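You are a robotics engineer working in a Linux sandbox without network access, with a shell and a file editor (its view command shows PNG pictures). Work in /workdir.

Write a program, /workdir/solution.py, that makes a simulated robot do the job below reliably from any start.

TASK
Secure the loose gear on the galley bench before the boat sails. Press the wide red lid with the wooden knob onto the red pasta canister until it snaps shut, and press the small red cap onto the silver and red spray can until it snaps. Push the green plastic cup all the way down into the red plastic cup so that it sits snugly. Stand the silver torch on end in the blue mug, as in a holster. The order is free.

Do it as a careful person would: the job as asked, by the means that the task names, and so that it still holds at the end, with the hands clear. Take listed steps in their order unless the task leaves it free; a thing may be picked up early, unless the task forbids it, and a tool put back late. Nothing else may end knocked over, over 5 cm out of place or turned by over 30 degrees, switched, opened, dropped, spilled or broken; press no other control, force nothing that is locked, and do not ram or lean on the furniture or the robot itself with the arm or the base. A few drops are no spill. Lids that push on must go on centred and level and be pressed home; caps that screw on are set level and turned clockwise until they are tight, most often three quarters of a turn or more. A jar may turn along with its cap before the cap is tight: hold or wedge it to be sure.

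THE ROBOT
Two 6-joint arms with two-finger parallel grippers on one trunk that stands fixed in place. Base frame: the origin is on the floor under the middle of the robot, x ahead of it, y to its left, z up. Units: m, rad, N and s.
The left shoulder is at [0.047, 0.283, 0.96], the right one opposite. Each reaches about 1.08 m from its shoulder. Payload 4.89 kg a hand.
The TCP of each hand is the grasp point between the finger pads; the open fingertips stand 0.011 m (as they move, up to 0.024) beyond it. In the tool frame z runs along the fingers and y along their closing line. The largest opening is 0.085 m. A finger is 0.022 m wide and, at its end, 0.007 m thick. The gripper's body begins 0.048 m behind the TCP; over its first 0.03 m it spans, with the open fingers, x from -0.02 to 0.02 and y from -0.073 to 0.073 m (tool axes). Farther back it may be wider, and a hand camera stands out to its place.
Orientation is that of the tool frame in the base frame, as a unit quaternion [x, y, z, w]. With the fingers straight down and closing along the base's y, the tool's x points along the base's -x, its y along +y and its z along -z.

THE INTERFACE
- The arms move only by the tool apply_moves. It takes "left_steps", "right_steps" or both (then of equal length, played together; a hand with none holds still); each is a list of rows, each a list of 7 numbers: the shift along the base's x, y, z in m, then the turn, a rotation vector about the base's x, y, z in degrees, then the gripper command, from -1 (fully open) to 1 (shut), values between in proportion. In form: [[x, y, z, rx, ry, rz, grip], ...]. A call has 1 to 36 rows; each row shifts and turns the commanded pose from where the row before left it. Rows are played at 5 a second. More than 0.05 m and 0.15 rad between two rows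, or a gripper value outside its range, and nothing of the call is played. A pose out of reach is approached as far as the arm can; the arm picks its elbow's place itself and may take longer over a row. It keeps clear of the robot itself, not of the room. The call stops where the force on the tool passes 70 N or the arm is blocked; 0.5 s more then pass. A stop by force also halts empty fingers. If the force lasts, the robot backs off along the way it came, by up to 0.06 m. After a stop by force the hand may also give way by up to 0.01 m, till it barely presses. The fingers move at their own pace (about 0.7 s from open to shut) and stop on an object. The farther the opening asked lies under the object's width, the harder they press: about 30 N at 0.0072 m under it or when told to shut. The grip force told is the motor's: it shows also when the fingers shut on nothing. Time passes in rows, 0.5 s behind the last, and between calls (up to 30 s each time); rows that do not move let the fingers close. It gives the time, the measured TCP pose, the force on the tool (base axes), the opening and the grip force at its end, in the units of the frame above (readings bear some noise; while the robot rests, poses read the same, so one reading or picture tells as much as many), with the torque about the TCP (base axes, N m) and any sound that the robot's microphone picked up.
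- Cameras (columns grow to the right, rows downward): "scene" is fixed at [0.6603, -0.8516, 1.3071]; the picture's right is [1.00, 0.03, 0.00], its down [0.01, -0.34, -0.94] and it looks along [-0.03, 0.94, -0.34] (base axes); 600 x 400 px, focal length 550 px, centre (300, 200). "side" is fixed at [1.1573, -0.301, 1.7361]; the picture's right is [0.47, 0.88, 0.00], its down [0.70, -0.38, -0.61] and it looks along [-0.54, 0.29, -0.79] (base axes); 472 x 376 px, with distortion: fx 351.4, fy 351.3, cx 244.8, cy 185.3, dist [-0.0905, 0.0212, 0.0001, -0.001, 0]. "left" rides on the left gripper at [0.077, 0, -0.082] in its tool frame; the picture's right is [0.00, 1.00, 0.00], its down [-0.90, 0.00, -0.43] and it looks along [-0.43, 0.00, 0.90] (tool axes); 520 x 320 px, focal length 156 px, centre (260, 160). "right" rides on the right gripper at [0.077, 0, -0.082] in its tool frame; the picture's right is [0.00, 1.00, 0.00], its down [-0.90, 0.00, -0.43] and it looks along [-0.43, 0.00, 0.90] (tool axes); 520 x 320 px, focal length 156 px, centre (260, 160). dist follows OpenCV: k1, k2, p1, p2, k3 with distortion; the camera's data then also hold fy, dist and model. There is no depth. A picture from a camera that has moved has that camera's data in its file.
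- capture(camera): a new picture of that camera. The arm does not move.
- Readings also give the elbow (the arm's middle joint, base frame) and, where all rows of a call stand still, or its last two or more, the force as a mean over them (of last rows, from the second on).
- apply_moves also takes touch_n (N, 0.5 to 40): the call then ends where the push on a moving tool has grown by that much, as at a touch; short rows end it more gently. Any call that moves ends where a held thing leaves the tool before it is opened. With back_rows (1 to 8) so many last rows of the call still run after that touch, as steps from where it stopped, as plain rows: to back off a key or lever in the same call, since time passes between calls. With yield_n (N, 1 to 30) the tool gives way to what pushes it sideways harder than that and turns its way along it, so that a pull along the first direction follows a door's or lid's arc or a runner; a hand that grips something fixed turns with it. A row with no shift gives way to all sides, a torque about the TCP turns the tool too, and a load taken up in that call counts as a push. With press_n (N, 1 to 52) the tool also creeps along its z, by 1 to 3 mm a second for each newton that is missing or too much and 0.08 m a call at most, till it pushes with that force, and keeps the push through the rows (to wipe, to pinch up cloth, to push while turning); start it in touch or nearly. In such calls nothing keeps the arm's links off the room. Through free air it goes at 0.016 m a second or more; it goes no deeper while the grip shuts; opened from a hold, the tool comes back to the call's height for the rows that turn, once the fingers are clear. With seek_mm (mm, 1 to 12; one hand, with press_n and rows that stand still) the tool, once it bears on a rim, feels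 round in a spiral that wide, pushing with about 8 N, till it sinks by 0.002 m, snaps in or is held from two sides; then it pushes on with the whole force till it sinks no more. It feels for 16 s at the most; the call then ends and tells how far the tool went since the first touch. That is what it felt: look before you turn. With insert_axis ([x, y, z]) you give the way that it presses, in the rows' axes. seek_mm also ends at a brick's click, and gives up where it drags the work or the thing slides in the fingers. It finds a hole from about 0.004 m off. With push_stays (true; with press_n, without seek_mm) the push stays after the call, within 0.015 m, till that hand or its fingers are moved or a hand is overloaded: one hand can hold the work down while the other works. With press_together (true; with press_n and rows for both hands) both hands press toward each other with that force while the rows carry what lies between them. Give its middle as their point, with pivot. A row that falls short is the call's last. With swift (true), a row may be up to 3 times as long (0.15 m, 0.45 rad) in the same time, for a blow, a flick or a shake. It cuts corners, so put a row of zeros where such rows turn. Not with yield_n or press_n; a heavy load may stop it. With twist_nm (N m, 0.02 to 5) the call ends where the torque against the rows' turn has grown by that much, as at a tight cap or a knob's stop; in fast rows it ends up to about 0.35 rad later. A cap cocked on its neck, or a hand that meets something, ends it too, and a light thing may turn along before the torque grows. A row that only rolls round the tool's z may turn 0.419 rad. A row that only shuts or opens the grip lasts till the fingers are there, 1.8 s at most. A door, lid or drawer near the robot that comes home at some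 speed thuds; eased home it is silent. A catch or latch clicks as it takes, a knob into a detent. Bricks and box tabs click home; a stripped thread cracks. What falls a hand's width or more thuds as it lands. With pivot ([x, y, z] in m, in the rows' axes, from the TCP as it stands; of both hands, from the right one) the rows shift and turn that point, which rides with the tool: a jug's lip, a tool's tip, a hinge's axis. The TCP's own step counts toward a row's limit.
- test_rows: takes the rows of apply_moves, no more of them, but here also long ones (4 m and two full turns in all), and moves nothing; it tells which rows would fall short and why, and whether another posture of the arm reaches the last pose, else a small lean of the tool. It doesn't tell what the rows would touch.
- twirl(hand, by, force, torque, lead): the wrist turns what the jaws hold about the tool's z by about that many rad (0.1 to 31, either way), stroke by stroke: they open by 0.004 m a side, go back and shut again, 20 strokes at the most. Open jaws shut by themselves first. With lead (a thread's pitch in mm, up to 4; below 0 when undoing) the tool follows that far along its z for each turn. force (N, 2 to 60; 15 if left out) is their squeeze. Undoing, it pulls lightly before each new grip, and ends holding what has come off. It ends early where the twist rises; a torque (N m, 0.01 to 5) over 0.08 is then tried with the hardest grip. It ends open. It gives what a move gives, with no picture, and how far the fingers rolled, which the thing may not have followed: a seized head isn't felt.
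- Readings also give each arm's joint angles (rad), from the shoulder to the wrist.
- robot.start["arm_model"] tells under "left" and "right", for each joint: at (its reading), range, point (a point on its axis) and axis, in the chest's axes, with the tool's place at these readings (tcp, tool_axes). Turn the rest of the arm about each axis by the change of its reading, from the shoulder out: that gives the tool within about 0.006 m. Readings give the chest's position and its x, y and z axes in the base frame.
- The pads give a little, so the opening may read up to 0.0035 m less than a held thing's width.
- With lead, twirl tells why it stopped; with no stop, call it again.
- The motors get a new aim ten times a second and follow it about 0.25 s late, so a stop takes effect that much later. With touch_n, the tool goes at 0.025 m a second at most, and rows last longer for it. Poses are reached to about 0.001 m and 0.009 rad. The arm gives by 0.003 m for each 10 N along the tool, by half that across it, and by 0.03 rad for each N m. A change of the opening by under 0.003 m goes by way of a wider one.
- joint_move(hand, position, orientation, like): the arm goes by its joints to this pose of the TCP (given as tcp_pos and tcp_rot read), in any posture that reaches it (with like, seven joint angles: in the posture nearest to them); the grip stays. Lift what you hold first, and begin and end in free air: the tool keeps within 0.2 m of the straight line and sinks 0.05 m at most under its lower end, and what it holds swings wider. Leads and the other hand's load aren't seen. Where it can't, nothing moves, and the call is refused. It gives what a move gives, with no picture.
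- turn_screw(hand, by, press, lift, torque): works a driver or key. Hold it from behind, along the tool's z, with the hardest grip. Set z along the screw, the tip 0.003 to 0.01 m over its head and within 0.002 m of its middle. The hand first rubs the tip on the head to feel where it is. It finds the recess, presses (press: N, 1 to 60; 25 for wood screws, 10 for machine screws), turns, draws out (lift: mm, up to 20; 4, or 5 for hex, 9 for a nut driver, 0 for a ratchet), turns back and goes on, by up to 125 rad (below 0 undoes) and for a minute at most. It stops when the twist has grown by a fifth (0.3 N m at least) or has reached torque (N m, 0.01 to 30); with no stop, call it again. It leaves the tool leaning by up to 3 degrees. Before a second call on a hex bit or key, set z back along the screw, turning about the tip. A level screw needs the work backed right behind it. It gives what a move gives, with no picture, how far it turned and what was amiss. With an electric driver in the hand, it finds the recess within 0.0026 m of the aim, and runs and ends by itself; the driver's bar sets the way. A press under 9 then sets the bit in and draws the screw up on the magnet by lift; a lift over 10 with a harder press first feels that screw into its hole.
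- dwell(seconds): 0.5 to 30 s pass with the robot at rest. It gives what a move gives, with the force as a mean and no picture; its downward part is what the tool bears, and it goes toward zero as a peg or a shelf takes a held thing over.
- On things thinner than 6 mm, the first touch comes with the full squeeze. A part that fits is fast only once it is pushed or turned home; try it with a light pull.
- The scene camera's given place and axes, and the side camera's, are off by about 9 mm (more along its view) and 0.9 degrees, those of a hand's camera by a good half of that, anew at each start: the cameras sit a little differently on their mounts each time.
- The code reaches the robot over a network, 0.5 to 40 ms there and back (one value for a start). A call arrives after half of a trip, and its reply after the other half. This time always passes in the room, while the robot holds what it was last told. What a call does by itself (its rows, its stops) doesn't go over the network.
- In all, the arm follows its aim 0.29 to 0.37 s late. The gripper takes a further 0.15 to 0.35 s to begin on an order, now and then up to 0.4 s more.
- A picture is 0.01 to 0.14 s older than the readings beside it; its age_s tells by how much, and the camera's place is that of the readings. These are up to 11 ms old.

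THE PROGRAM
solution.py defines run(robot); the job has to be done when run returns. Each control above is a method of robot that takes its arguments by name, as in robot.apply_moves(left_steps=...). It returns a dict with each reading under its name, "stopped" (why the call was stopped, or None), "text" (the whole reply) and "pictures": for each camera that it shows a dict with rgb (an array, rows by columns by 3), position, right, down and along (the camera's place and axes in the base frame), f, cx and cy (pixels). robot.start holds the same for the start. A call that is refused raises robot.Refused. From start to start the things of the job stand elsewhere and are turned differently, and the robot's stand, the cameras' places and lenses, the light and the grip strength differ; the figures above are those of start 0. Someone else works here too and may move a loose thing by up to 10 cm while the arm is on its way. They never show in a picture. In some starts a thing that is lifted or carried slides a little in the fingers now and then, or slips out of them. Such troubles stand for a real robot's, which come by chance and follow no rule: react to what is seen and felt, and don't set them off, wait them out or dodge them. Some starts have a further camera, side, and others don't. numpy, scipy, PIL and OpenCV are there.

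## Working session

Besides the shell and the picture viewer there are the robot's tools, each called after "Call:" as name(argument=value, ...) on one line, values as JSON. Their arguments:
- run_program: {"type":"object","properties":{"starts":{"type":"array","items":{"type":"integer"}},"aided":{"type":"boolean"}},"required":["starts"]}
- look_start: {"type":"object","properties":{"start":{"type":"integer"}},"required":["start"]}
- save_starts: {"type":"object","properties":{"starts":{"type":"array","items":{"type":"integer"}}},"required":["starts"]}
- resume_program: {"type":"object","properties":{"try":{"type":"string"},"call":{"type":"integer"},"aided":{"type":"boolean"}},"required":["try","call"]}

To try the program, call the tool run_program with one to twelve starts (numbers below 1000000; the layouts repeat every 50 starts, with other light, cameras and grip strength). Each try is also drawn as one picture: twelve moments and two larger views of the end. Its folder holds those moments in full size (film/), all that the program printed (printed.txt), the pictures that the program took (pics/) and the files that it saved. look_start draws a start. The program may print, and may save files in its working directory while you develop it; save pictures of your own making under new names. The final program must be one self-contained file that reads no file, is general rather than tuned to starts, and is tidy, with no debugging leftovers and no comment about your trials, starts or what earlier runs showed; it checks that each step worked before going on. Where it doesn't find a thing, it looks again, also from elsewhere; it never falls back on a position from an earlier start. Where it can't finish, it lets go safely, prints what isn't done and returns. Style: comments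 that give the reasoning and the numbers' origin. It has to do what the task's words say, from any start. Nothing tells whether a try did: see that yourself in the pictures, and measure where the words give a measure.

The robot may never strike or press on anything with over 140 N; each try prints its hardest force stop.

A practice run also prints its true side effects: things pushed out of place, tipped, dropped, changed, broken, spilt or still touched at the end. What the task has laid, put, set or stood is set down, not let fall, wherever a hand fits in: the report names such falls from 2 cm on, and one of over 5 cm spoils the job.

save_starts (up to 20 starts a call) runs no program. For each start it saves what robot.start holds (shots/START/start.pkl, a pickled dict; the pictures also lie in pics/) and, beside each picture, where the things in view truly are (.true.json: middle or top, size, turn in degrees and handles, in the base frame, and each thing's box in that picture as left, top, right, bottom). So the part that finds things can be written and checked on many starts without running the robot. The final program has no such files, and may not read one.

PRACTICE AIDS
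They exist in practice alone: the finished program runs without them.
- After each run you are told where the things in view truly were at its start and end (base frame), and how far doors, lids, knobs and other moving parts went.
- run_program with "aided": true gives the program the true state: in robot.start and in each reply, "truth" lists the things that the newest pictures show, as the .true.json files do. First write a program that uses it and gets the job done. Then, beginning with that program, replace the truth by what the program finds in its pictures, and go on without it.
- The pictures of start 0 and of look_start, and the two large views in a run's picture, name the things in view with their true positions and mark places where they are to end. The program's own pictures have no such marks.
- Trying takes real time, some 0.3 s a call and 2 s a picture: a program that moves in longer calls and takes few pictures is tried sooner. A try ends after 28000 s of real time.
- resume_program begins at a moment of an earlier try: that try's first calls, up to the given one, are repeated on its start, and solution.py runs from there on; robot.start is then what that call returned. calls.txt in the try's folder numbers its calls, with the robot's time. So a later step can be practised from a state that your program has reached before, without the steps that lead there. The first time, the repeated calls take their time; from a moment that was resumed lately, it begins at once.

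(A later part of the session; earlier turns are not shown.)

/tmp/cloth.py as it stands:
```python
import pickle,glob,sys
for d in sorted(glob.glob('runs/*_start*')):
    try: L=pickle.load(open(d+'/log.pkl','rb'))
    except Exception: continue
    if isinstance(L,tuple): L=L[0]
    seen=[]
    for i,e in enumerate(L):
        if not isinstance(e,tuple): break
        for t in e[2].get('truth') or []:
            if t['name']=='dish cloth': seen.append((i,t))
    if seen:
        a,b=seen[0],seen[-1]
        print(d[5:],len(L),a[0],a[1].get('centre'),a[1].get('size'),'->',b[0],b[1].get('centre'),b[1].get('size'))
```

```bash
cd /workdir && ls; ls runs 2>/dev/null | tail -30; cat dev/ev.py; cat sum.py tr.sh show.py
```

```text
build.sh
crop.py
dev
exp.sh
hand.py
mont.py
pics
runs
shots
show.py
solution.py
src
start0
sum.py
summ.py
tr.sh
v
047_start222
048_start222
049_start222
050_start222
051_start222
052_start222
053_start224
053_start228
053_start229
053_start230
053_start231
053_start232
053_start233
054_start234
054_start235
054_start236
054_start237
054_start238
054_start239
054_start240
054_start241
055_start242
055_start243
055_start244
055_start245
055_start246
055_start247
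055_start248
055_start249
056_start222
import sys,glob,pickle,time,copy,warnings,numpy as np
exec(''.join(open(f).read() for f in sorted(glob.glob('/workdir/src/*.py'))))
np.set_printoptions(precision=2,suppress=True,linewidth=200)
sys.path.insert(0,'/workdir/dev'); import vis0
K=dict(green=GREEN_CUP,canister=CANISTER,lid=LID,mug=MUG,red=RED_CUP,cap=CAP,can=CAN,torch=TORCH)
def truth_things(T): return {k:laid(TORCH,p,p[2]+np.pi) if k=='torch' else Thing(K[k],np.append(p[:2],BENCH),UP) for k,p in T.items()}
def load(d):
    V0,T=vis0.load(d); L=pickle.load(open(d+'/log.pkl','rb')); M={}; things=[]
    def mk(e):
        h=e['cam'];r=e['read']
        if h not in M: M[h]=Camera(e['pic'],np.array(r[h+'_tcp_pos']),Rotation.from_quat(r[h+'_tcp_rot']).as_matrix())
        v=View(M[h],e['pic'],r[h+'_gripper_width'],things); v.tag=e['tag']; v.hand=h; v.rgb=e['pic']['rgb']; return v
    return [mk(e) for e in L],truth_things(T),M
def draw(v,things,sc=2,mask=False):
    im=v.rgb[:,:,::-1].copy()
    if mask: im[v.clear()==0,0]=150
    im=cv2.resize(im,None,fx=sc,fy=sc,interpolation=cv2.INTER_CUBIC)
    for t in things:
        P,uv,out=v.shows(t)
        for u in uv[::2]: cv2.circle(im,tuple(np.round((u+.5)*sc-.5).astype(int)),1,(0,255,0),-1)
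    return im
class Run:
    def __init__(s,d):
        d=sorted(glob.glob('/workdir/runs/'+d+'*'))[-1]; s.log=pickle.load(open(d+'/log.pkl','rb')); s.state={}
        if isinstance(s.log,tuple): s.log,s.state=s.log
        r=s.rep(0); s.cams={h:Camera(r['pictures'][h],np.array(r[h+'_tcp_pos']),Rotation.from_quat(r[h+'_tcp_rot']).as_matrix()) for h in HANDS}
        if s.state:
            for st in s.state.values(): s.cams[st['hand']].error=st['err'].copy()
    def rep(s,i):
        r=dict(s.log[i][2])
        if r.get('pictures'): r['pictures']={c:{**p,'rgb':cv2.imdecode(p['rgb'],1)} for c,p in r['pictures'].items()}
        return r
    def view(s,i):
        h=s.log[i][1]['camera']; pic=s.rep(i)['pictures'][h]; j=i
        while s.log[j][0]=='capture': j-=1
        names={k.name:k for k in KINDS}; st=s.state.get(i,{})
        v=View(s.cams[h],pic,s.log[j][2][h+'_gripper_width'],[Thing(names[n],f,a) for n,f,a in st.get('things',[])]); v.rgb=pic['rgb']; v.truth=s.log[i][2].get('truth'); v.hand=h
        v.get=lambda k:[t for t in v.things if t.kind is k][0]
        return v
#!/usr/bin/env python3
# sum.py [run prefix] : one line per try
import glob,sys,re,os
runs=sorted(glob.glob('/workdir/runs/*'))
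pre=sys.argv[1] if len(sys.argv)>1 else os.path.basename(runs[-1])[:3]
for d in sorted(glob.glob(f'/workdir/runs/{pre}_*')):
    if not os.path.exists(d+'/trace.txt'): print(d,'no trace'); continue
    out=[]
    for l in open(d+'/trace.txt'):
        w=l.split()
        if len(w)<3: continue
        if w[2]=='TAKE': out.append('| %s:%s'%(w[0],re.search(r'TAKE (.*?) (left|right)',l).group(1).split()[-1]+'/'+re.search(r'(left|right)',l).group(1)[0].upper()))
        elif w[2] in('SETDOWN','PRESS'): out.append(w[2])
        elif w[2]=='move':
            for s in('SEEK','snap','pop','thud'):
                if s in l: out.append(s)
        elif w[2]=='PRINT': out.append('<%s:%s>'%(w[0],re.sub(r'stopped in row \d+ \(\w+ hand\): |; the commanded.*|Beginning again: |the \w+ arm was stopped: ','',l.split('PRINT')[1].strip())[:60].replace('the ','').replace('force on tool changed by as much as was asked','touch')))
        elif w[2]=='inspect' and w[3] in('True','False'): out.append(w[3][0]+re.sub(r'\s+',' ',''.join(l.split(w[3])[1:])).strip().replace('[ ','[').replace(' ]',']'))
        elif w[2]=='cpu': out.append('| %ss cpu %s'%(w[1],w[3]))
        elif 'Traceback' in l: out.append('CRASH')
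    print(os.path.basename(d),' '.join(out))
#!/bin/bash
# tr.sh START from to
f=$(ls -d /workdir/runs/*_start$1 | tail -1)/trace.txt; [ -n "$4" ] && f=/workdir/runs/$4_start$1/trace.txt
awk -v a=${2:-0} -v b=${3:-9999} '$1+0>=a && $1+0<=b' $f | sed -E 's/stopped in row ([0-9]+) \((left|right) hand\): the /r\1 /; s/force on the tool ch[^ ]*( [a-z0-9.]+){0,6}/touch/; s/Beginning again: //; s/; the commanded.*//; s/ +/ /g; s/\[ /[/g; s/\. / /g; s/\.\]/]/g; s/canister lid/lid/; s/spray can cap/cap/; s/pasta //' | cut -c1-170
exec(open('/workdir/dev/ev.py').read())
ims=[]
for a in sys.argv[1:]:
    d,calls=a.split(':'); R=Run(d)
    for c in calls.split(','):
        v=R.view(int(c)); im=draw(v,v.things,1.2); cv2.putText(im,d+':'+c,(5,20),0,.6,(255,255,0),2); ims.append(im)
N=3 if len(ims)>4 else 2
while len(ims)%N and len(ims)>1: ims.append(ims[0]*0)
cv2.imwrite('/workdir/v/c.png',np.vstack([np.hstack(ims[i:i+N]) for i in range(0,len(ims),N)]))
```

```bash
cd /workdir && ls runs/056_start222 runs/056_start222/film; cat runs/056_start222/printed.txt | head -60; tail -30 solution.py | head -5; cat /tmp/g.py; python3 /tmp/cloth.py | grep -E "^(033|041|042|053|054|055)"
```

```text
runs/056_start222:
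calls.txt
film
film.png
m.png
pics
printed.txt
solution.py

runs/056_start222/film:
00_247s.png
01_262s.png
02_262s.png
03_279s.png
04_279s.png
05_294s.png
06_294s.png
07_311s.png
08_311s.png
09_329s.png
10_329s.png
11_343s.png
    near cloth [-0.002 -0.007 -0.095] cup (array([ 0.   , -0.001,  0.016]), 0)
None 0.013505739520663017
side grasp 0.0632
    taken cloth [-0.001 -0.007 -0.095] cup (array([ 0.   , -0.001,  0.016]), 0)
    level cloth [-0.026 -0.032 -0.042] cup (array([0.013, 0.012, 0.015]), 90)
    before cloth [-0.026 -0.033 -0.042] cup (array([0.013, 0.012, 0.016]), 90)
pinch 0.0031
al   0 dn  96 | is   0  96 | along -0.1 down -0.7 side  0.1 | w 0.0031 0.0632 R [ 1. -0.  2.] 
al   0 dn 102 | is   0 102 | along  0.1 down  1.1 side -0.4 | w 0.0031 0.0632 R [ 1. -0.  1.] 
al   0 dn 108 | is   0 108 | along  0.2 down  0.7 side  0.1 | w 0.0031 0.0632 R [ 1. -0.  2.] 
al   0 dn 114 | is   0 114 | along  0.4 down  0.7 side -0.4 | w 0.0031 0.0632 R [ 1. -0.  2.] 
al   0 dn 120 | is   0 120 | along  0.1 down  1.1 side -0.7 | w 0.0031 0.0632 R [ 1. -0.  1.] 
al   0 dn 126 | is   0 126 | along -0.5 down  1.0 side -0.5 | w 0.0031 0.0632 R [ 1. -0.  1.] 
    taut cloth [-0.021 -0.029 -0.076] cup (array([0.013, 0.012, 0.015]), 90)
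al  33 dn 120 | is  33 121 | along  0.8 down  0.6 side -0.6 | w 0.0031 0.0632 R [ 1. -0.  1.] 
al  55 dn 108 | is  56 109 | along  0.2 down  0.7 side  0.5 | w 0.0031 0.0632 R [ 1. -0.  2.] 
al  72 dn  93 | is  71  94 | along  0.4 down  1.0 side  0.6 | w 0.0031 0.0632 R [ 1. -0.  2.] 
al  82 dn  80 | is  82  81 | along  2.3 down  0.4 side -1.2 | w 0.0031 0.0632 R [1. 0. 2.] 
    swung cloth [ 0.02   0.013 -0.046] cup (array([0.013, 0.013, 0.015]), 90)
al  92 dn  80 | is  91  81 | along  3.8 down  1.1 side -0.0 | w 0.0031 0.0632 R [1. 0. 1.] 
al 102 dn  80 | is 102  82 | along  3.2 down  0.5 side -0.6 | w 0.0031 0.0632 R [1. 0. 2.] 
al 112 dn  80 | is 111  81 | along  0.6 down -0.5 side -0.6 | w 0.0031 0.0632 R [ 1. -0.  2.] 
    112 cloth [ 0.042  0.033 -0.048] cup (array([0.013, 0.012, 0.015]), 90)
al 122 dn  80 | is 121  81 | along  0.8 down  0.2 side -1.3 | w 0.0031 0.0632 R [ 1. -0.  2.] 
al 132 dn  80 | is 131  82 | along  1.2 down  0.2 side -0.2 | w 0.0031 0.0632 R [ 1. -0.  2.] 
al 142 dn  80 | is 141  82 | along  1.6 down  0.3 side -0.4 | w 0.0031 0.0632 R [ 1. -0.  2.] 
    142 cloth [ 0.062  0.055 -0.049] cup (array([0.013, 0.012, 0.015]), 90)
al 152 dn  80 | is 152  81 | along  0.8 down -0.4 side  0.4 | w 0.0031 0.0632 R [ 1. -0.  2.] 
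al 162 dn  80 | is 163  81 | along  0.6 down -0.3 side -1.2 | w 0.0031 0.0632 R [ 1. -0.  2.] 
al 172 dn  80 | is 172  81 | along -0.3 down -0.3 side -0.4 | w 0.0031 0.0632 R [ 1. -0.  2.] 
    172 cloth [ 0.085  0.078 -0.049] cup (array([0.013, 0.012, 0.016]), 90)
al 182 dn  80 | is 182  81 | along  1.3 down -0.7 side  0.2 | w 0.0031 0.0632 R [ 1. -0.  2.] 
al 192 dn  80 | is 192  81 | along -0.2 down -0.7 side  0.1 | w 0.0031 0.0632 R [ 1. -0.  2.] 
al 202 dn  80 | is 202  82 | along  0.1 down -0.4 side  0.9 | w 0.0031 0.0632 R [ 1. -0.  2.] 
    202 cloth [ 0.109  0.102 -0.059] cup (array([0.013, 0.012, 0.016]), 90)
al 212 dn  80 | is 213  81 | along -0.1 down -0.5 side -0.1 | w 0.0031 0.0632 R [ 1. -0.  2.] 
al 222 dn  80 | is 223  82 | along -0.4 down -0.1 side -0.4 | w 0.0031 0.0632 R [ 1. -0.  2.] 
al 232 dn  80 | is 233  82 | along  0.0 down -0.3 side -0.7 | w 0.0031 0.0632 R [ 1. -0.  2.] 
    232 cloth [ 0.131  0.124 -0.059] cup (array([0.013, 0.012, 0.016]), 90)
al 232 dn  92 | is 233  94 | along  0.4 down  0.7 side  0.6 | w 0.0031 0.0632 R [ 1. -0.  2.] 
al 232 dn 104 | is 233 105 | along  0.2 down  0.6 side  0.1 | w 0.0031 0.0632 R [ 1. -0.  2.] 
al 232 dn 116 | is 233 117 | along -0.4 down -0.1 side  0.4 | w 0.0031 0.0632 R [ 1. -0.  2.] 
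al 232 dn 128 | is 233 129 | along -0.8 down  0.3 side  0.0 | w 0.0031 0.0632 R [ 1. -0.  2.] 
    away cloth [ 0.131  0.123 -0.107] cup (array([0.013, 0.012, 0.016]), 90)
    away cloth [ 0.131  0.123 -0.107] cup (array([0.013, 0.012, 0.016]), 90)
    if sys._getframe(1).f_code.co_name=='inspect': _p('  target',_err(r[0]),'%.2f'%r[1],_RF[0][1])
    return r
def _ml(s,r,j,a,v):
    (t,u),alt=_RF[0]
    _p('load',_err(a.load),'held',a.held.foot*1000,'seen',t and (t.middle-a.load.middle)@a.tool*1000,'%.2f [%s]'%(u,alt),'w',a.opening)
exec(open('/workdir/solution.py').read().split('# ======== ')[0]); exec(open('/workdir/dev/shim.py').read())
def gap(lp,lo,rp,ro):
    c,r=balls_of(_H('left'),lp[None],lo); c2,r2=balls_of(_H('right'),rp[None],ro)
    return (np.linalg.norm(c[0][:,None]-c2[0],axis=-1)-r[:,None]-r2).min()
def marg(h,p):
    a=posture(h,p[None])[0][0]; return np.minimum(a-JOINT_RANGES[:,0],JOINT_RANGES[:,1]-a).min().round(2),a.round(2)
D=np.radians
033_start200 231 4 [0.94, 0.231, 0.862] None -> 229 [0.87, 0.063, 0.902] None
033_start207 288 2 [0.84, 0.181, 0.862] None -> 286 [0.719, 0.114, 0.871] None
033_start208 143 4 [0.89, 0.181, 0.862] None -> 141 [0.89, 0.181, 0.862] None
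033_start209 196 4 [0.89, 0.281, 0.862] None -> 194 [0.89, 0.281, 0.862] None
033_start210 140 0 [0.84, 0.181, 0.862] None -> 138 [0.84, 0.181, 0.862] None
033_start211 129 2 [0.84, 0.231, 0.862] None -> 125 [0.84, 0.231, 0.862] None
033_start212 163 4 [0.94, 0.232, 0.862] None -> 161 [0.722, -0.203, 0.894] None
041_start213 130 0 [0.84, 0.281, 0.862] None -> 129 [0.84, 0.281, 0.862] None
041_start214 251 4 [0.89, 0.281, 0.862] None -> 250 [0.89, 0.281, 0.862] None
041_start215 126 4 [0.89, 0.281, 0.862] None -> 125 [0.89, 0.281, 0.862] None
041_start216 133 2 [0.84, 0.281, 0.862] None -> 130 [0.84, 0.281, 0.862] None
041_start217 188 2 [0.84, 0.231, 0.862] None -> 183 [0.84, 0.231, 0.862] None
041_start218 141 2 [0.84, 0.231, 0.862] None -> 123 [0.84, 0.231, 0.862] None
041_start219 124 4 [0.89, 0.231, 0.862] None -> 106 [0.89, 0.231, 0.862] None
042_start220 125 4 [0.89, 0.281, 0.862] None -> 106 [0.89, 0.281, 0.862] None
042_start221 166 2 [0.84, 0.231, 0.862] None -> 163 [0.84, 0.231, 0.862] None
042_start222 302 0 [0.84, 0.181, 0.862] None -> 301 [0.786, -0.035, 0.919] None
042_start223 137 4 [0.89, 0.281, 0.862] None -> 136 [0.89, 0.281, 0.862] None
042_start225 134 4 [0.89, 0.281, 0.862] None -> 133 [0.89, 0.281, 0.862] None
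042_start226 139 4 [0.89, 0.181, 0.862] None -> 138 [0.89, 0.181, 0.862] None
042_start227 146 4 [0.89, 0.281, 0.862] None -> 145 [0.89, 0.281, 0.862] None
053_start224 154 2 [0.84, 0.181, 0.862] None -> 153 [0.721, -0.001, 0.905] None
053_start228 123 4 [0.89, 0.231, 0.862] None -> 118 [0.89, 0.231, 0.862] None
053_start229 134 0 [0.84, 0.231, 0.862] None -> 129 [0.84, 0.231, 0.862] None
053_start230 129 4 [0.89, 0.181, 0.862] None -> 128 [0.89, 0.181, 0.862] None
053_start231 130 4 [0.89, 0.281, 0.862] None -> 129 [0.89, 0.281, 0.862] None
053_start232 170 4 [0.94, 0.231, 0.862] None -> 169 [0.94, 0.231, 0.862] None
053_start233 137 4 [0.94, 0.181, 0.862] None -> 134 [0.94, 0.181, 0.862] None
054_start234 136 2 [0.84, 0.231, 0.862] None -> 135 [0.84, 0.231, 0.862] None
054_start235 153 4 [0.94, 0.231, 0.862] None -> 152 [0.94, 0.231, 0.862] None
054_start236 125 4 [0.89, 0.231, 0.862] None -> 124 [0.89, 0.231, 0.862] None
054_start237 132 2 [0.84, 0.181, 0.862] None -> 131 [0.775, -0.111, 0.887] None
054_start238 161 4 [0.89, 0.281, 0.862] None -> 160 [0.89, 0.281, 0.862] None
054_start239 145 4 [0.89, 0.281, 0.862] None -> 128 [0.89, 0.281, 0.862] None
054_start240 169 4 [0.89, 0.281, 0.862] None -> 164 [0.89, 0.281, 0.862] None
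054_start241 130 0 [0.89, 0.231, 0.862] None -> 129 [0.89, 0.231, 0.862] None
055_start242 136 4 [0.89, 0.231, 0.862] None -> 135 [0.846, 0.074, 0.908] None
055_start243 132 4 [0.94, 0.231, 0.862] None -> 127 [0.94, 0.231, 0.862] None
055_start244 172 4 [0.89, 0.231, 0.862] None -> 171 [0.766, 0.007, 0.9] None
055_start245 145 2 [0.84, 0.181, 0.862] None -> 142 [0.84, 0.181, 0.862] None
055_start246 129 4 [0.89, 0.231, 0.862] None -> 124 [0.89, 0.231, 0.862] None
055_start247 183 4 [0.89, 0.231, 0.862] None -> 182 [0.89, 0.231, 0.862] None
055_start248 150 4 [0.89, 0.181, 0.862] None -> 149 [0.89, 0.181, 0.862] None
055_start249 133 4 [0.89, 0.231, 0.862] None -> 132 [0.823, -0.112, 0.89] None
```

View /workdir/runs/056_start222/m.png

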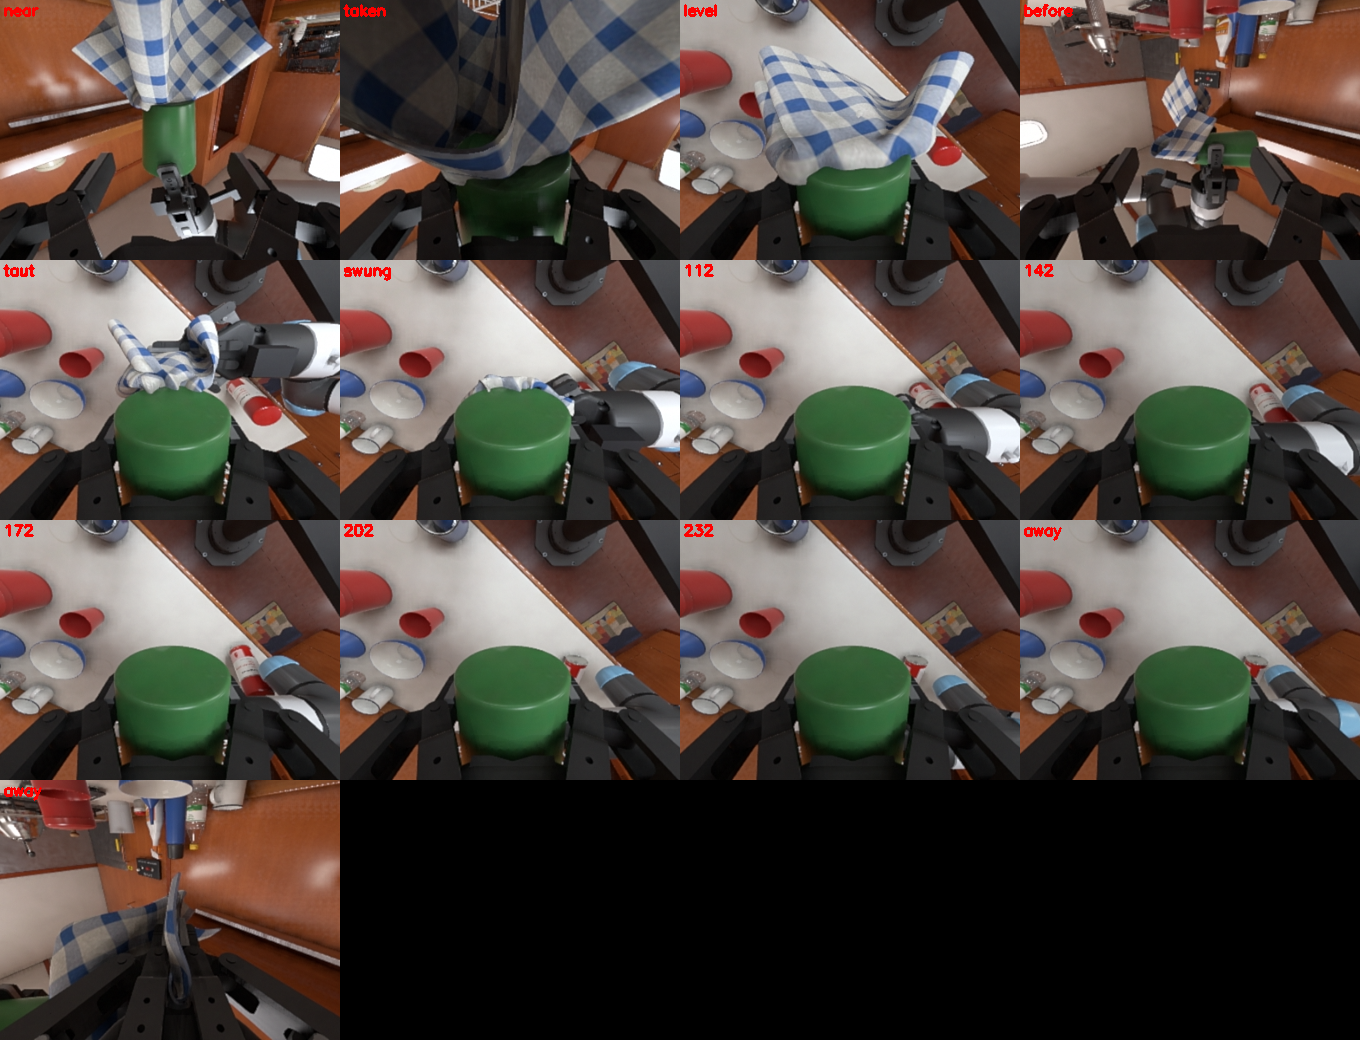

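```bash
cd /workdir && for p in 032 033 041 042 053 054 055; do grep -H "TAKE green" runs/${p}_*/trace.txt | sed -E 's/runs\///; s/\/trace.txt: *[0-9]+ +[0-9.]+ TAKE green cup//; s/ +/ /g' ; done | awk '{printf "%s | ", $0} NR%3==0{print ""}'; echo; python3 /tmp/g3.py; python3 /tmp/cl2.py
```

```text
032_start201 left [834.1 120.1 952. ] [350. 22.5] | 032_start202 left [935.8 165.9 952. ] [ 0. 30.] | 032_start203 left [874. 219.5 952. ] [ 0. 15.] | 
032_start204 left [835.2 265.4 952. ] [0. 0.] | 032_start205 right [ 768.8 -185.3 952. ] [30. 0.] | 032_start206 left [804.2 288.2 952. ] [10. 15.] | 
033_start200 left [904.8 278.1 952. ] [ 0. 15.] | 033_start207 left [906.2 168.7 952. ] [350. 15.] | 033_start207 left [ 694.3 -106.7 997.3] [315.8 7.5] | 
033_start208 left [951.9 100.1 952. ] [350. 30.] | 033_start209 left [789.9 277.2 952. ] [0. 7.5] | 033_start210 right [741. 104.2 952. ] [30. 15.] | 
033_start211 left [784.4 166.9 952. ] [350. 7.5] | 033_start212 left [904.6 285.9 952. ] [60. 30.] | 041_start213 left [787.6 258.8 952. ] [0. 0.] | 
041_start214 left [783.6 234.6 952. ] [330. -15.] | 041_start214 left [818.7 48.3 998.4] [347.2 15. ] | 041_start215 left [898.3 213.1 952. ] [ 0. 15.] | 
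041_start216 left [904.8 215.3 952. ] [ 0. 15.] | 041_start217 left [867.5 187.5 952. ] [350. 15.] | 041_start218 right [808.7 218.4 952. ] [50. 30.] | 
041_start219 right [775.8 145.4 952. ] [30. 22.5] | 042_start220 right [773.2 28.2 952. ] [350. 22.5] | 042_start221 left [863.7 102.9 952. ] [330. 15.] | 
042_start222 left [840.3 210.5 952. ] [350. 15.] | 042_start223 left [812.3 142.1 952. ] [350. 7.5] | 042_start225 left [788.9 293.5 952. ] [10. 7.5] | 
042_start226 left [771.4 202.4 952. ] [350. 7.5] | 042_start227 left [887.1 191.8 952. ] [350. 15.] | 053_start224 left [865.4 201.6 952. ] [350. 7.5] | 
053_start228 left [836.4 169.2 952. ] [310. 15.] | 053_start229 left [782.5 168.6 952. ] [350. 15.] | 053_start230 left [920.8 105.2 952. ] [350. 22.5] | 
053_start231 left [765.7 213. 952. ] [340. -15.] | 053_start232 left [846.3 252.6 952. ] [340. 22.5] | 053_start233 left [886.9 21.7 952. ] [330. 30.] | 
054_start234 left [842.2 128.6 952. ] [350. 7.5] | 054_start235 left [1002.6 187.9 952. ] [350. 30.] | 054_start236 left [948.5 84.3 952. ] [310. 30.] | 
054_start237 left [788.2 230. 952. ] [10. 15.] | 054_start238 left [811. 199.4 952. ] [350. 15.] | 054_start239 left [931.5 128.7 952. ] [130. -45.] | 
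054_start240 left [765.2 318.6 952. ] [30. 15.] | 054_start241 left [813. 135.9 952. ] [330. 7.5] | 055_start242 left [843.2 256. 952. ] [320. 7.5] | 
055_start243 left [852.5 117.3 952. ] [350. 22.5] | 055_start244 left [917.4 229.1 952. ] [ 0. 15.] | 055_start245 left [926. 111.7 952. ] [350. 22.5] | 
055_start246 left [790.2 121.8 952. ] [330. 15.] | 055_start247 left [882.8 98.2 952. ] [330. 15.] | 055_start248 left [806.9 179.6 952. ] [350. 15.] | 
055_start249 left [873.5 239.4 952. ] [ 0. 30.] | 
[0.55 0.   1.24] R 0.15/1.078 L -15: -1.00/1.268 g0.016 0: -1.00/1.276 g0.016 15: 0.53/1.275 g0.016 30: 0.95/1.280 g0.016 45: 0.77/1.276 g0.016
[0.55 0.05 1.24] R 0.20/1.078 L -15: -1.00/1.268 g0.016 0: -0.00/1.276 g0.016 15: 0.64/1.275 g0.016 30: 0.89/1.280 g0.016 45: 0.65/1.276 g0.016
[0.58 0.08 1.24] R 0.28/1.078 L -15: -1.00/1.260 g0.016 0: -0.13/1.269 g0.016 15: 0.61/1.268 g0.016 30: 0.85/1.266 g0.016 45: 0.59/1.270 g0.016
[0.55 0.08 1.26] R 0.28/1.098 L -15: -1.00/1.274 g0.016 0: -0.15/1.283 g0.016 15: 0.60/1.283 g0.016 30: 0.85/1.289 g0.016 45: 0.58/1.285 g0.016
[0.55 0.05 1.28] R 0.28/1.118 L -15: -1.00/1.279 g0.016 0: -1.00/1.290 g0.016 15: 0.43/1.290 g0.016 30: 0.87/1.298 g0.016 45: 0.65/1.294 g0.016
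[0.55 0.   1.26] 70 0 R 0.51/1.118 in 0.23/1.120 g0.015 pull 0.39/1.070 g0.004
[0.55 0.   1.26] 75 0 R 0.51/1.118 in 0.16/1.097 g0.020 pull 0.35/1.047 g0.009
[0.55 0.   1.26] 75 0.015 R 0.51/1.118 in 0.16/1.097 g0.020 pull 0.32/1.047 g0.018
[0.55 0.   1.26] 80 0.01 R 0.51/1.118 in 0.10/1.074 g0.025 pull 0.30/1.024 g0.019
[ 0.52 -0.05  1.27] 70 0 R 0.69/1.118 in 0.29/1.129 g0.015 pull 0.47/1.079 g0.004
[ 0.52 -0.05  1.27] 75 0 R 0.69/1.118 in 0.22/1.106 g0.020 pull 0.44/1.056 g0.009
[ 0.52 -0.05  1.27] 75 0.015 R 0.69/1.118 in 0.22/1.106 g0.020 pull 0.41/1.056 g0.018
[ 0.52 -0.05  1.27] 80 0.01 R 0.69/1.118 in 0.16/1.084 g0.025 pull 0.39/1.034 g0.019
[ 0.55 -0.05  1.28] 70 0 R 0.56/1.118 in 0.34/1.139 g0.015 pull 0.47/1.089 g0.004
[ 0.55 -0.05  1.28] 75 0 R 0.56/1.118 in 0.27/1.116 g0.020 pull 0.44/1.066 g0.009
[ 0.55 -0.05  1.28] 75 0.015 R 0.56/1.118 in 0.27/1.116 g0.020 pull 0.42/1.066 g0.018
[ 0.55 -0.05  1.28] 80 0.01 R 0.56/1.118 in 0.22/1.094 g0.025 pull 0.40/1.044 g0.019
[ 0.55 -0.1   1.29] 70 0 R 0.63/1.118 in 0.43/1.149 g0.015 pull 0.56/1.099 g0.004
[ 0.55 -0.1   1.29] 75 0 R 0.63/1.118 in 0.38/1.126 g0.020 pull 0.53/1.076 g0.009
[ 0.55 -0.1   1.29] 75 0.015 R 0.63/1.118 in 0.38/1.126 g0.020 pull 0.51/1.076 g0.018
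[ 0.55 -0.1   1.29] 80 0.01 R 0.63/1.118 in 0.33/1.104 g0.025 pull 0.49/1.054 g0.019
201       1.00 ( 123  120)  0.99 ( 113  120) centre err [-7.  7.] area 0.062 off 111
202       0.99 ( 138  136)  0.99 ( 130  136) centre err [-14.  14.] area 0.057 off 65
203       0.99 ( 212  201)  0.99 ( 196  201) centre err [-6.  7.] area 0.062 off 66
204       0.99 ( 243  230)  0.99 ( 212  224) centre err [-6.  8.] area 0.061 off 16
205       0.00 (   0    0)  0.00 (   0    0) centre err [  57. -297.] area 0.010 off 366
206       0.99 ( 117  117)  0.99 ( 119  117) centre err [-6.  6.] area 0.060 off 86
200 SNAG  0.63 ( 212  197)  0.60 ( 206  196) centre err [-7.  7.] area 0.060 off 47
207 SNAG  0.79 ( 203  191)  0.81 ( 195  191) centre err [-10.   6.] area 0.059 off 66
208       0.99 ( 131  133)  0.99 ( 120  133) centre err [-14.  11.] area 0.058 off 81
209       0.99 ( 102  103)  0.99 (  91  101) centre err [-7.  8.] area 0.060 off 100
210       0.99 (  25   23)  0.99 (  25   23) centre err [-3. 11.] area 0.058 off 99
211       0.99 ( 147  142)  0.99 ( 141  142) centre err [-7.  8.] area 0.062 off 64
212 SNAG  0.57 ( 233  213)  0.55 ( 212  213) centre err [-7.  6.] area 0.061 off 54
213       1.00 ( 206  205)  0.99 ( 196  200) centre err [-6.  8.] area 0.060 off 52
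214       0.99 (  51   49)  0.99 (  46   46) centre err [-6.  9.] area 0.062 off 106
215       0.99 ( 149  150)  0.99 ( 142  150) centre err [-12.  14.] area 0.058 off 68
216       0.99 ( 143  140)  0.99 ( 131  140) centre err [-13.  11.] area 0.058 off 66
217       0.98 ( 210  201)  0.98 ( 193  199) centre err [-7.  7.] area 0.061 off 44
218       0.99 ( 244  242)  0.99 ( 224  242) centre err [-7.  5.] area 0.060 off 31
219       0.99 (  16   17)  0.99 (  17   17) centre err [-2. 13.] area 0.058 off 114
220       0.00 (   0    0)  0.00 (   0    0) centre err [ -8. -44.] area 0.036 off 253
221       0.99 ( 127  128)  0.99 ( 124  128) centre err [-9.  7.] area 0.060 off 128
222 SNAG  0.60 ( 242  212)  0.57 ( 216  211) centre err [-9.  7.] area 0.060 off 29
223       0.99 (  86   84)  0.99 (  71   82) centre err [-8.  9.] area 0.062 off 139
225       0.99 ( 108  101)  0.99 (  96   95) centre err [-6.  7.] area 0.061 off 101
226       0.99 (  75   70)  0.99 (  70   69) centre err [-7.  7.] area 0.060 off 119
227       0.99 ( 149  148)  0.99 ( 140  147) centre err [-8. 10.] area 0.061 off 89
224 SNAG  0.63 ( 227  206)  0.63 ( 205  203) centre err [-12.   7.] area 0.059 off 25
228       0.99 ( 192  171)  0.98 ( 193  169) centre err [-6.  7.] area 0.061 off 62
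229       0.99 ( 168  158)  0.99 ( 152  158) centre err [-7.  7.] area 0.061 off 62
230       0.99 ( 163  149)  0.99 ( 154  149) centre err [-7.  9.] area 0.061 off 76
231       0.99 (  19   17)  0.99 (  15   15) centre err [-4. 10.] area 0.061 off 124
232       0.99 ( 138  139)  0.99 ( 133  139) centre err [-7.  8.] area 0.062 off 94
233       0.99 (  48   46)  0.99 (  41   46) centre err [-7.  2.] area 0.059 off 159
234       0.99 ( 119  112)  0.99 ( 111  112) centre err [-8.  9.] area 0.059 off 102
235       0.98 ( 181  180)  0.95 ( 176  180) centre err [-11.  10.] area 0.058 off 63
236       1.00 (  68   65)  1.00 (  63   65) centre err [-6.  7.] area 0.061 off 147
237 SNAG  0.72 ( 249  212)  0.72 ( 241  212) centre err [-8.  6.] area 0.060 off 52
238       0.99 ( 106   96)  0.99 (  97   95) centre err [-6.  9.] area 0.060 off 82
239       0.84 (   2    4)  0.66 (   0    3) centre err [-6.  7.] area 0.060 off 152
240       1.00 (  74   74)  0.99 (  72   74) centre err [-6.  6.] area 0.060 off 125
241       0.99 ( 115  111)  0.99 ( 111  111) centre err [-6.  8.] area 0.060 off 95
242 SNAG  0.75 ( 264  240)  0.75 ( 283  239) centre err [-5.  7.] area 0.061 off 47
243       0.99 (  79   75)  0.99 (  70   75) centre err [-6.  9.] area 0.059 off 114
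244 SNAG  0.54 ( 232  226)  0.53 ( 214  225) centre err [-7.  7.] area 0.060 off 27
245       0.99 ( 126  118)  0.99 ( 116  118) centre err [-12.  11.] area 0.057 off 86
246       0.99 (  80   78)  0.99 (  77   78) centre err [-2. 11.] area 0.060 off 109
247       0.99 ( 128  126)  0.99 ( 126  126) centre err [-6.  7.] area 0.061 off 133
248       0.99 ( 147  143)  0.99 ( 135  143) centre err [-6.  6.] area 0.061 off 83
249 SNAG  0.42 ( 200  197)  0.41 ( 183  197) centre err [-7.  7.] area 0.061 off 17
```

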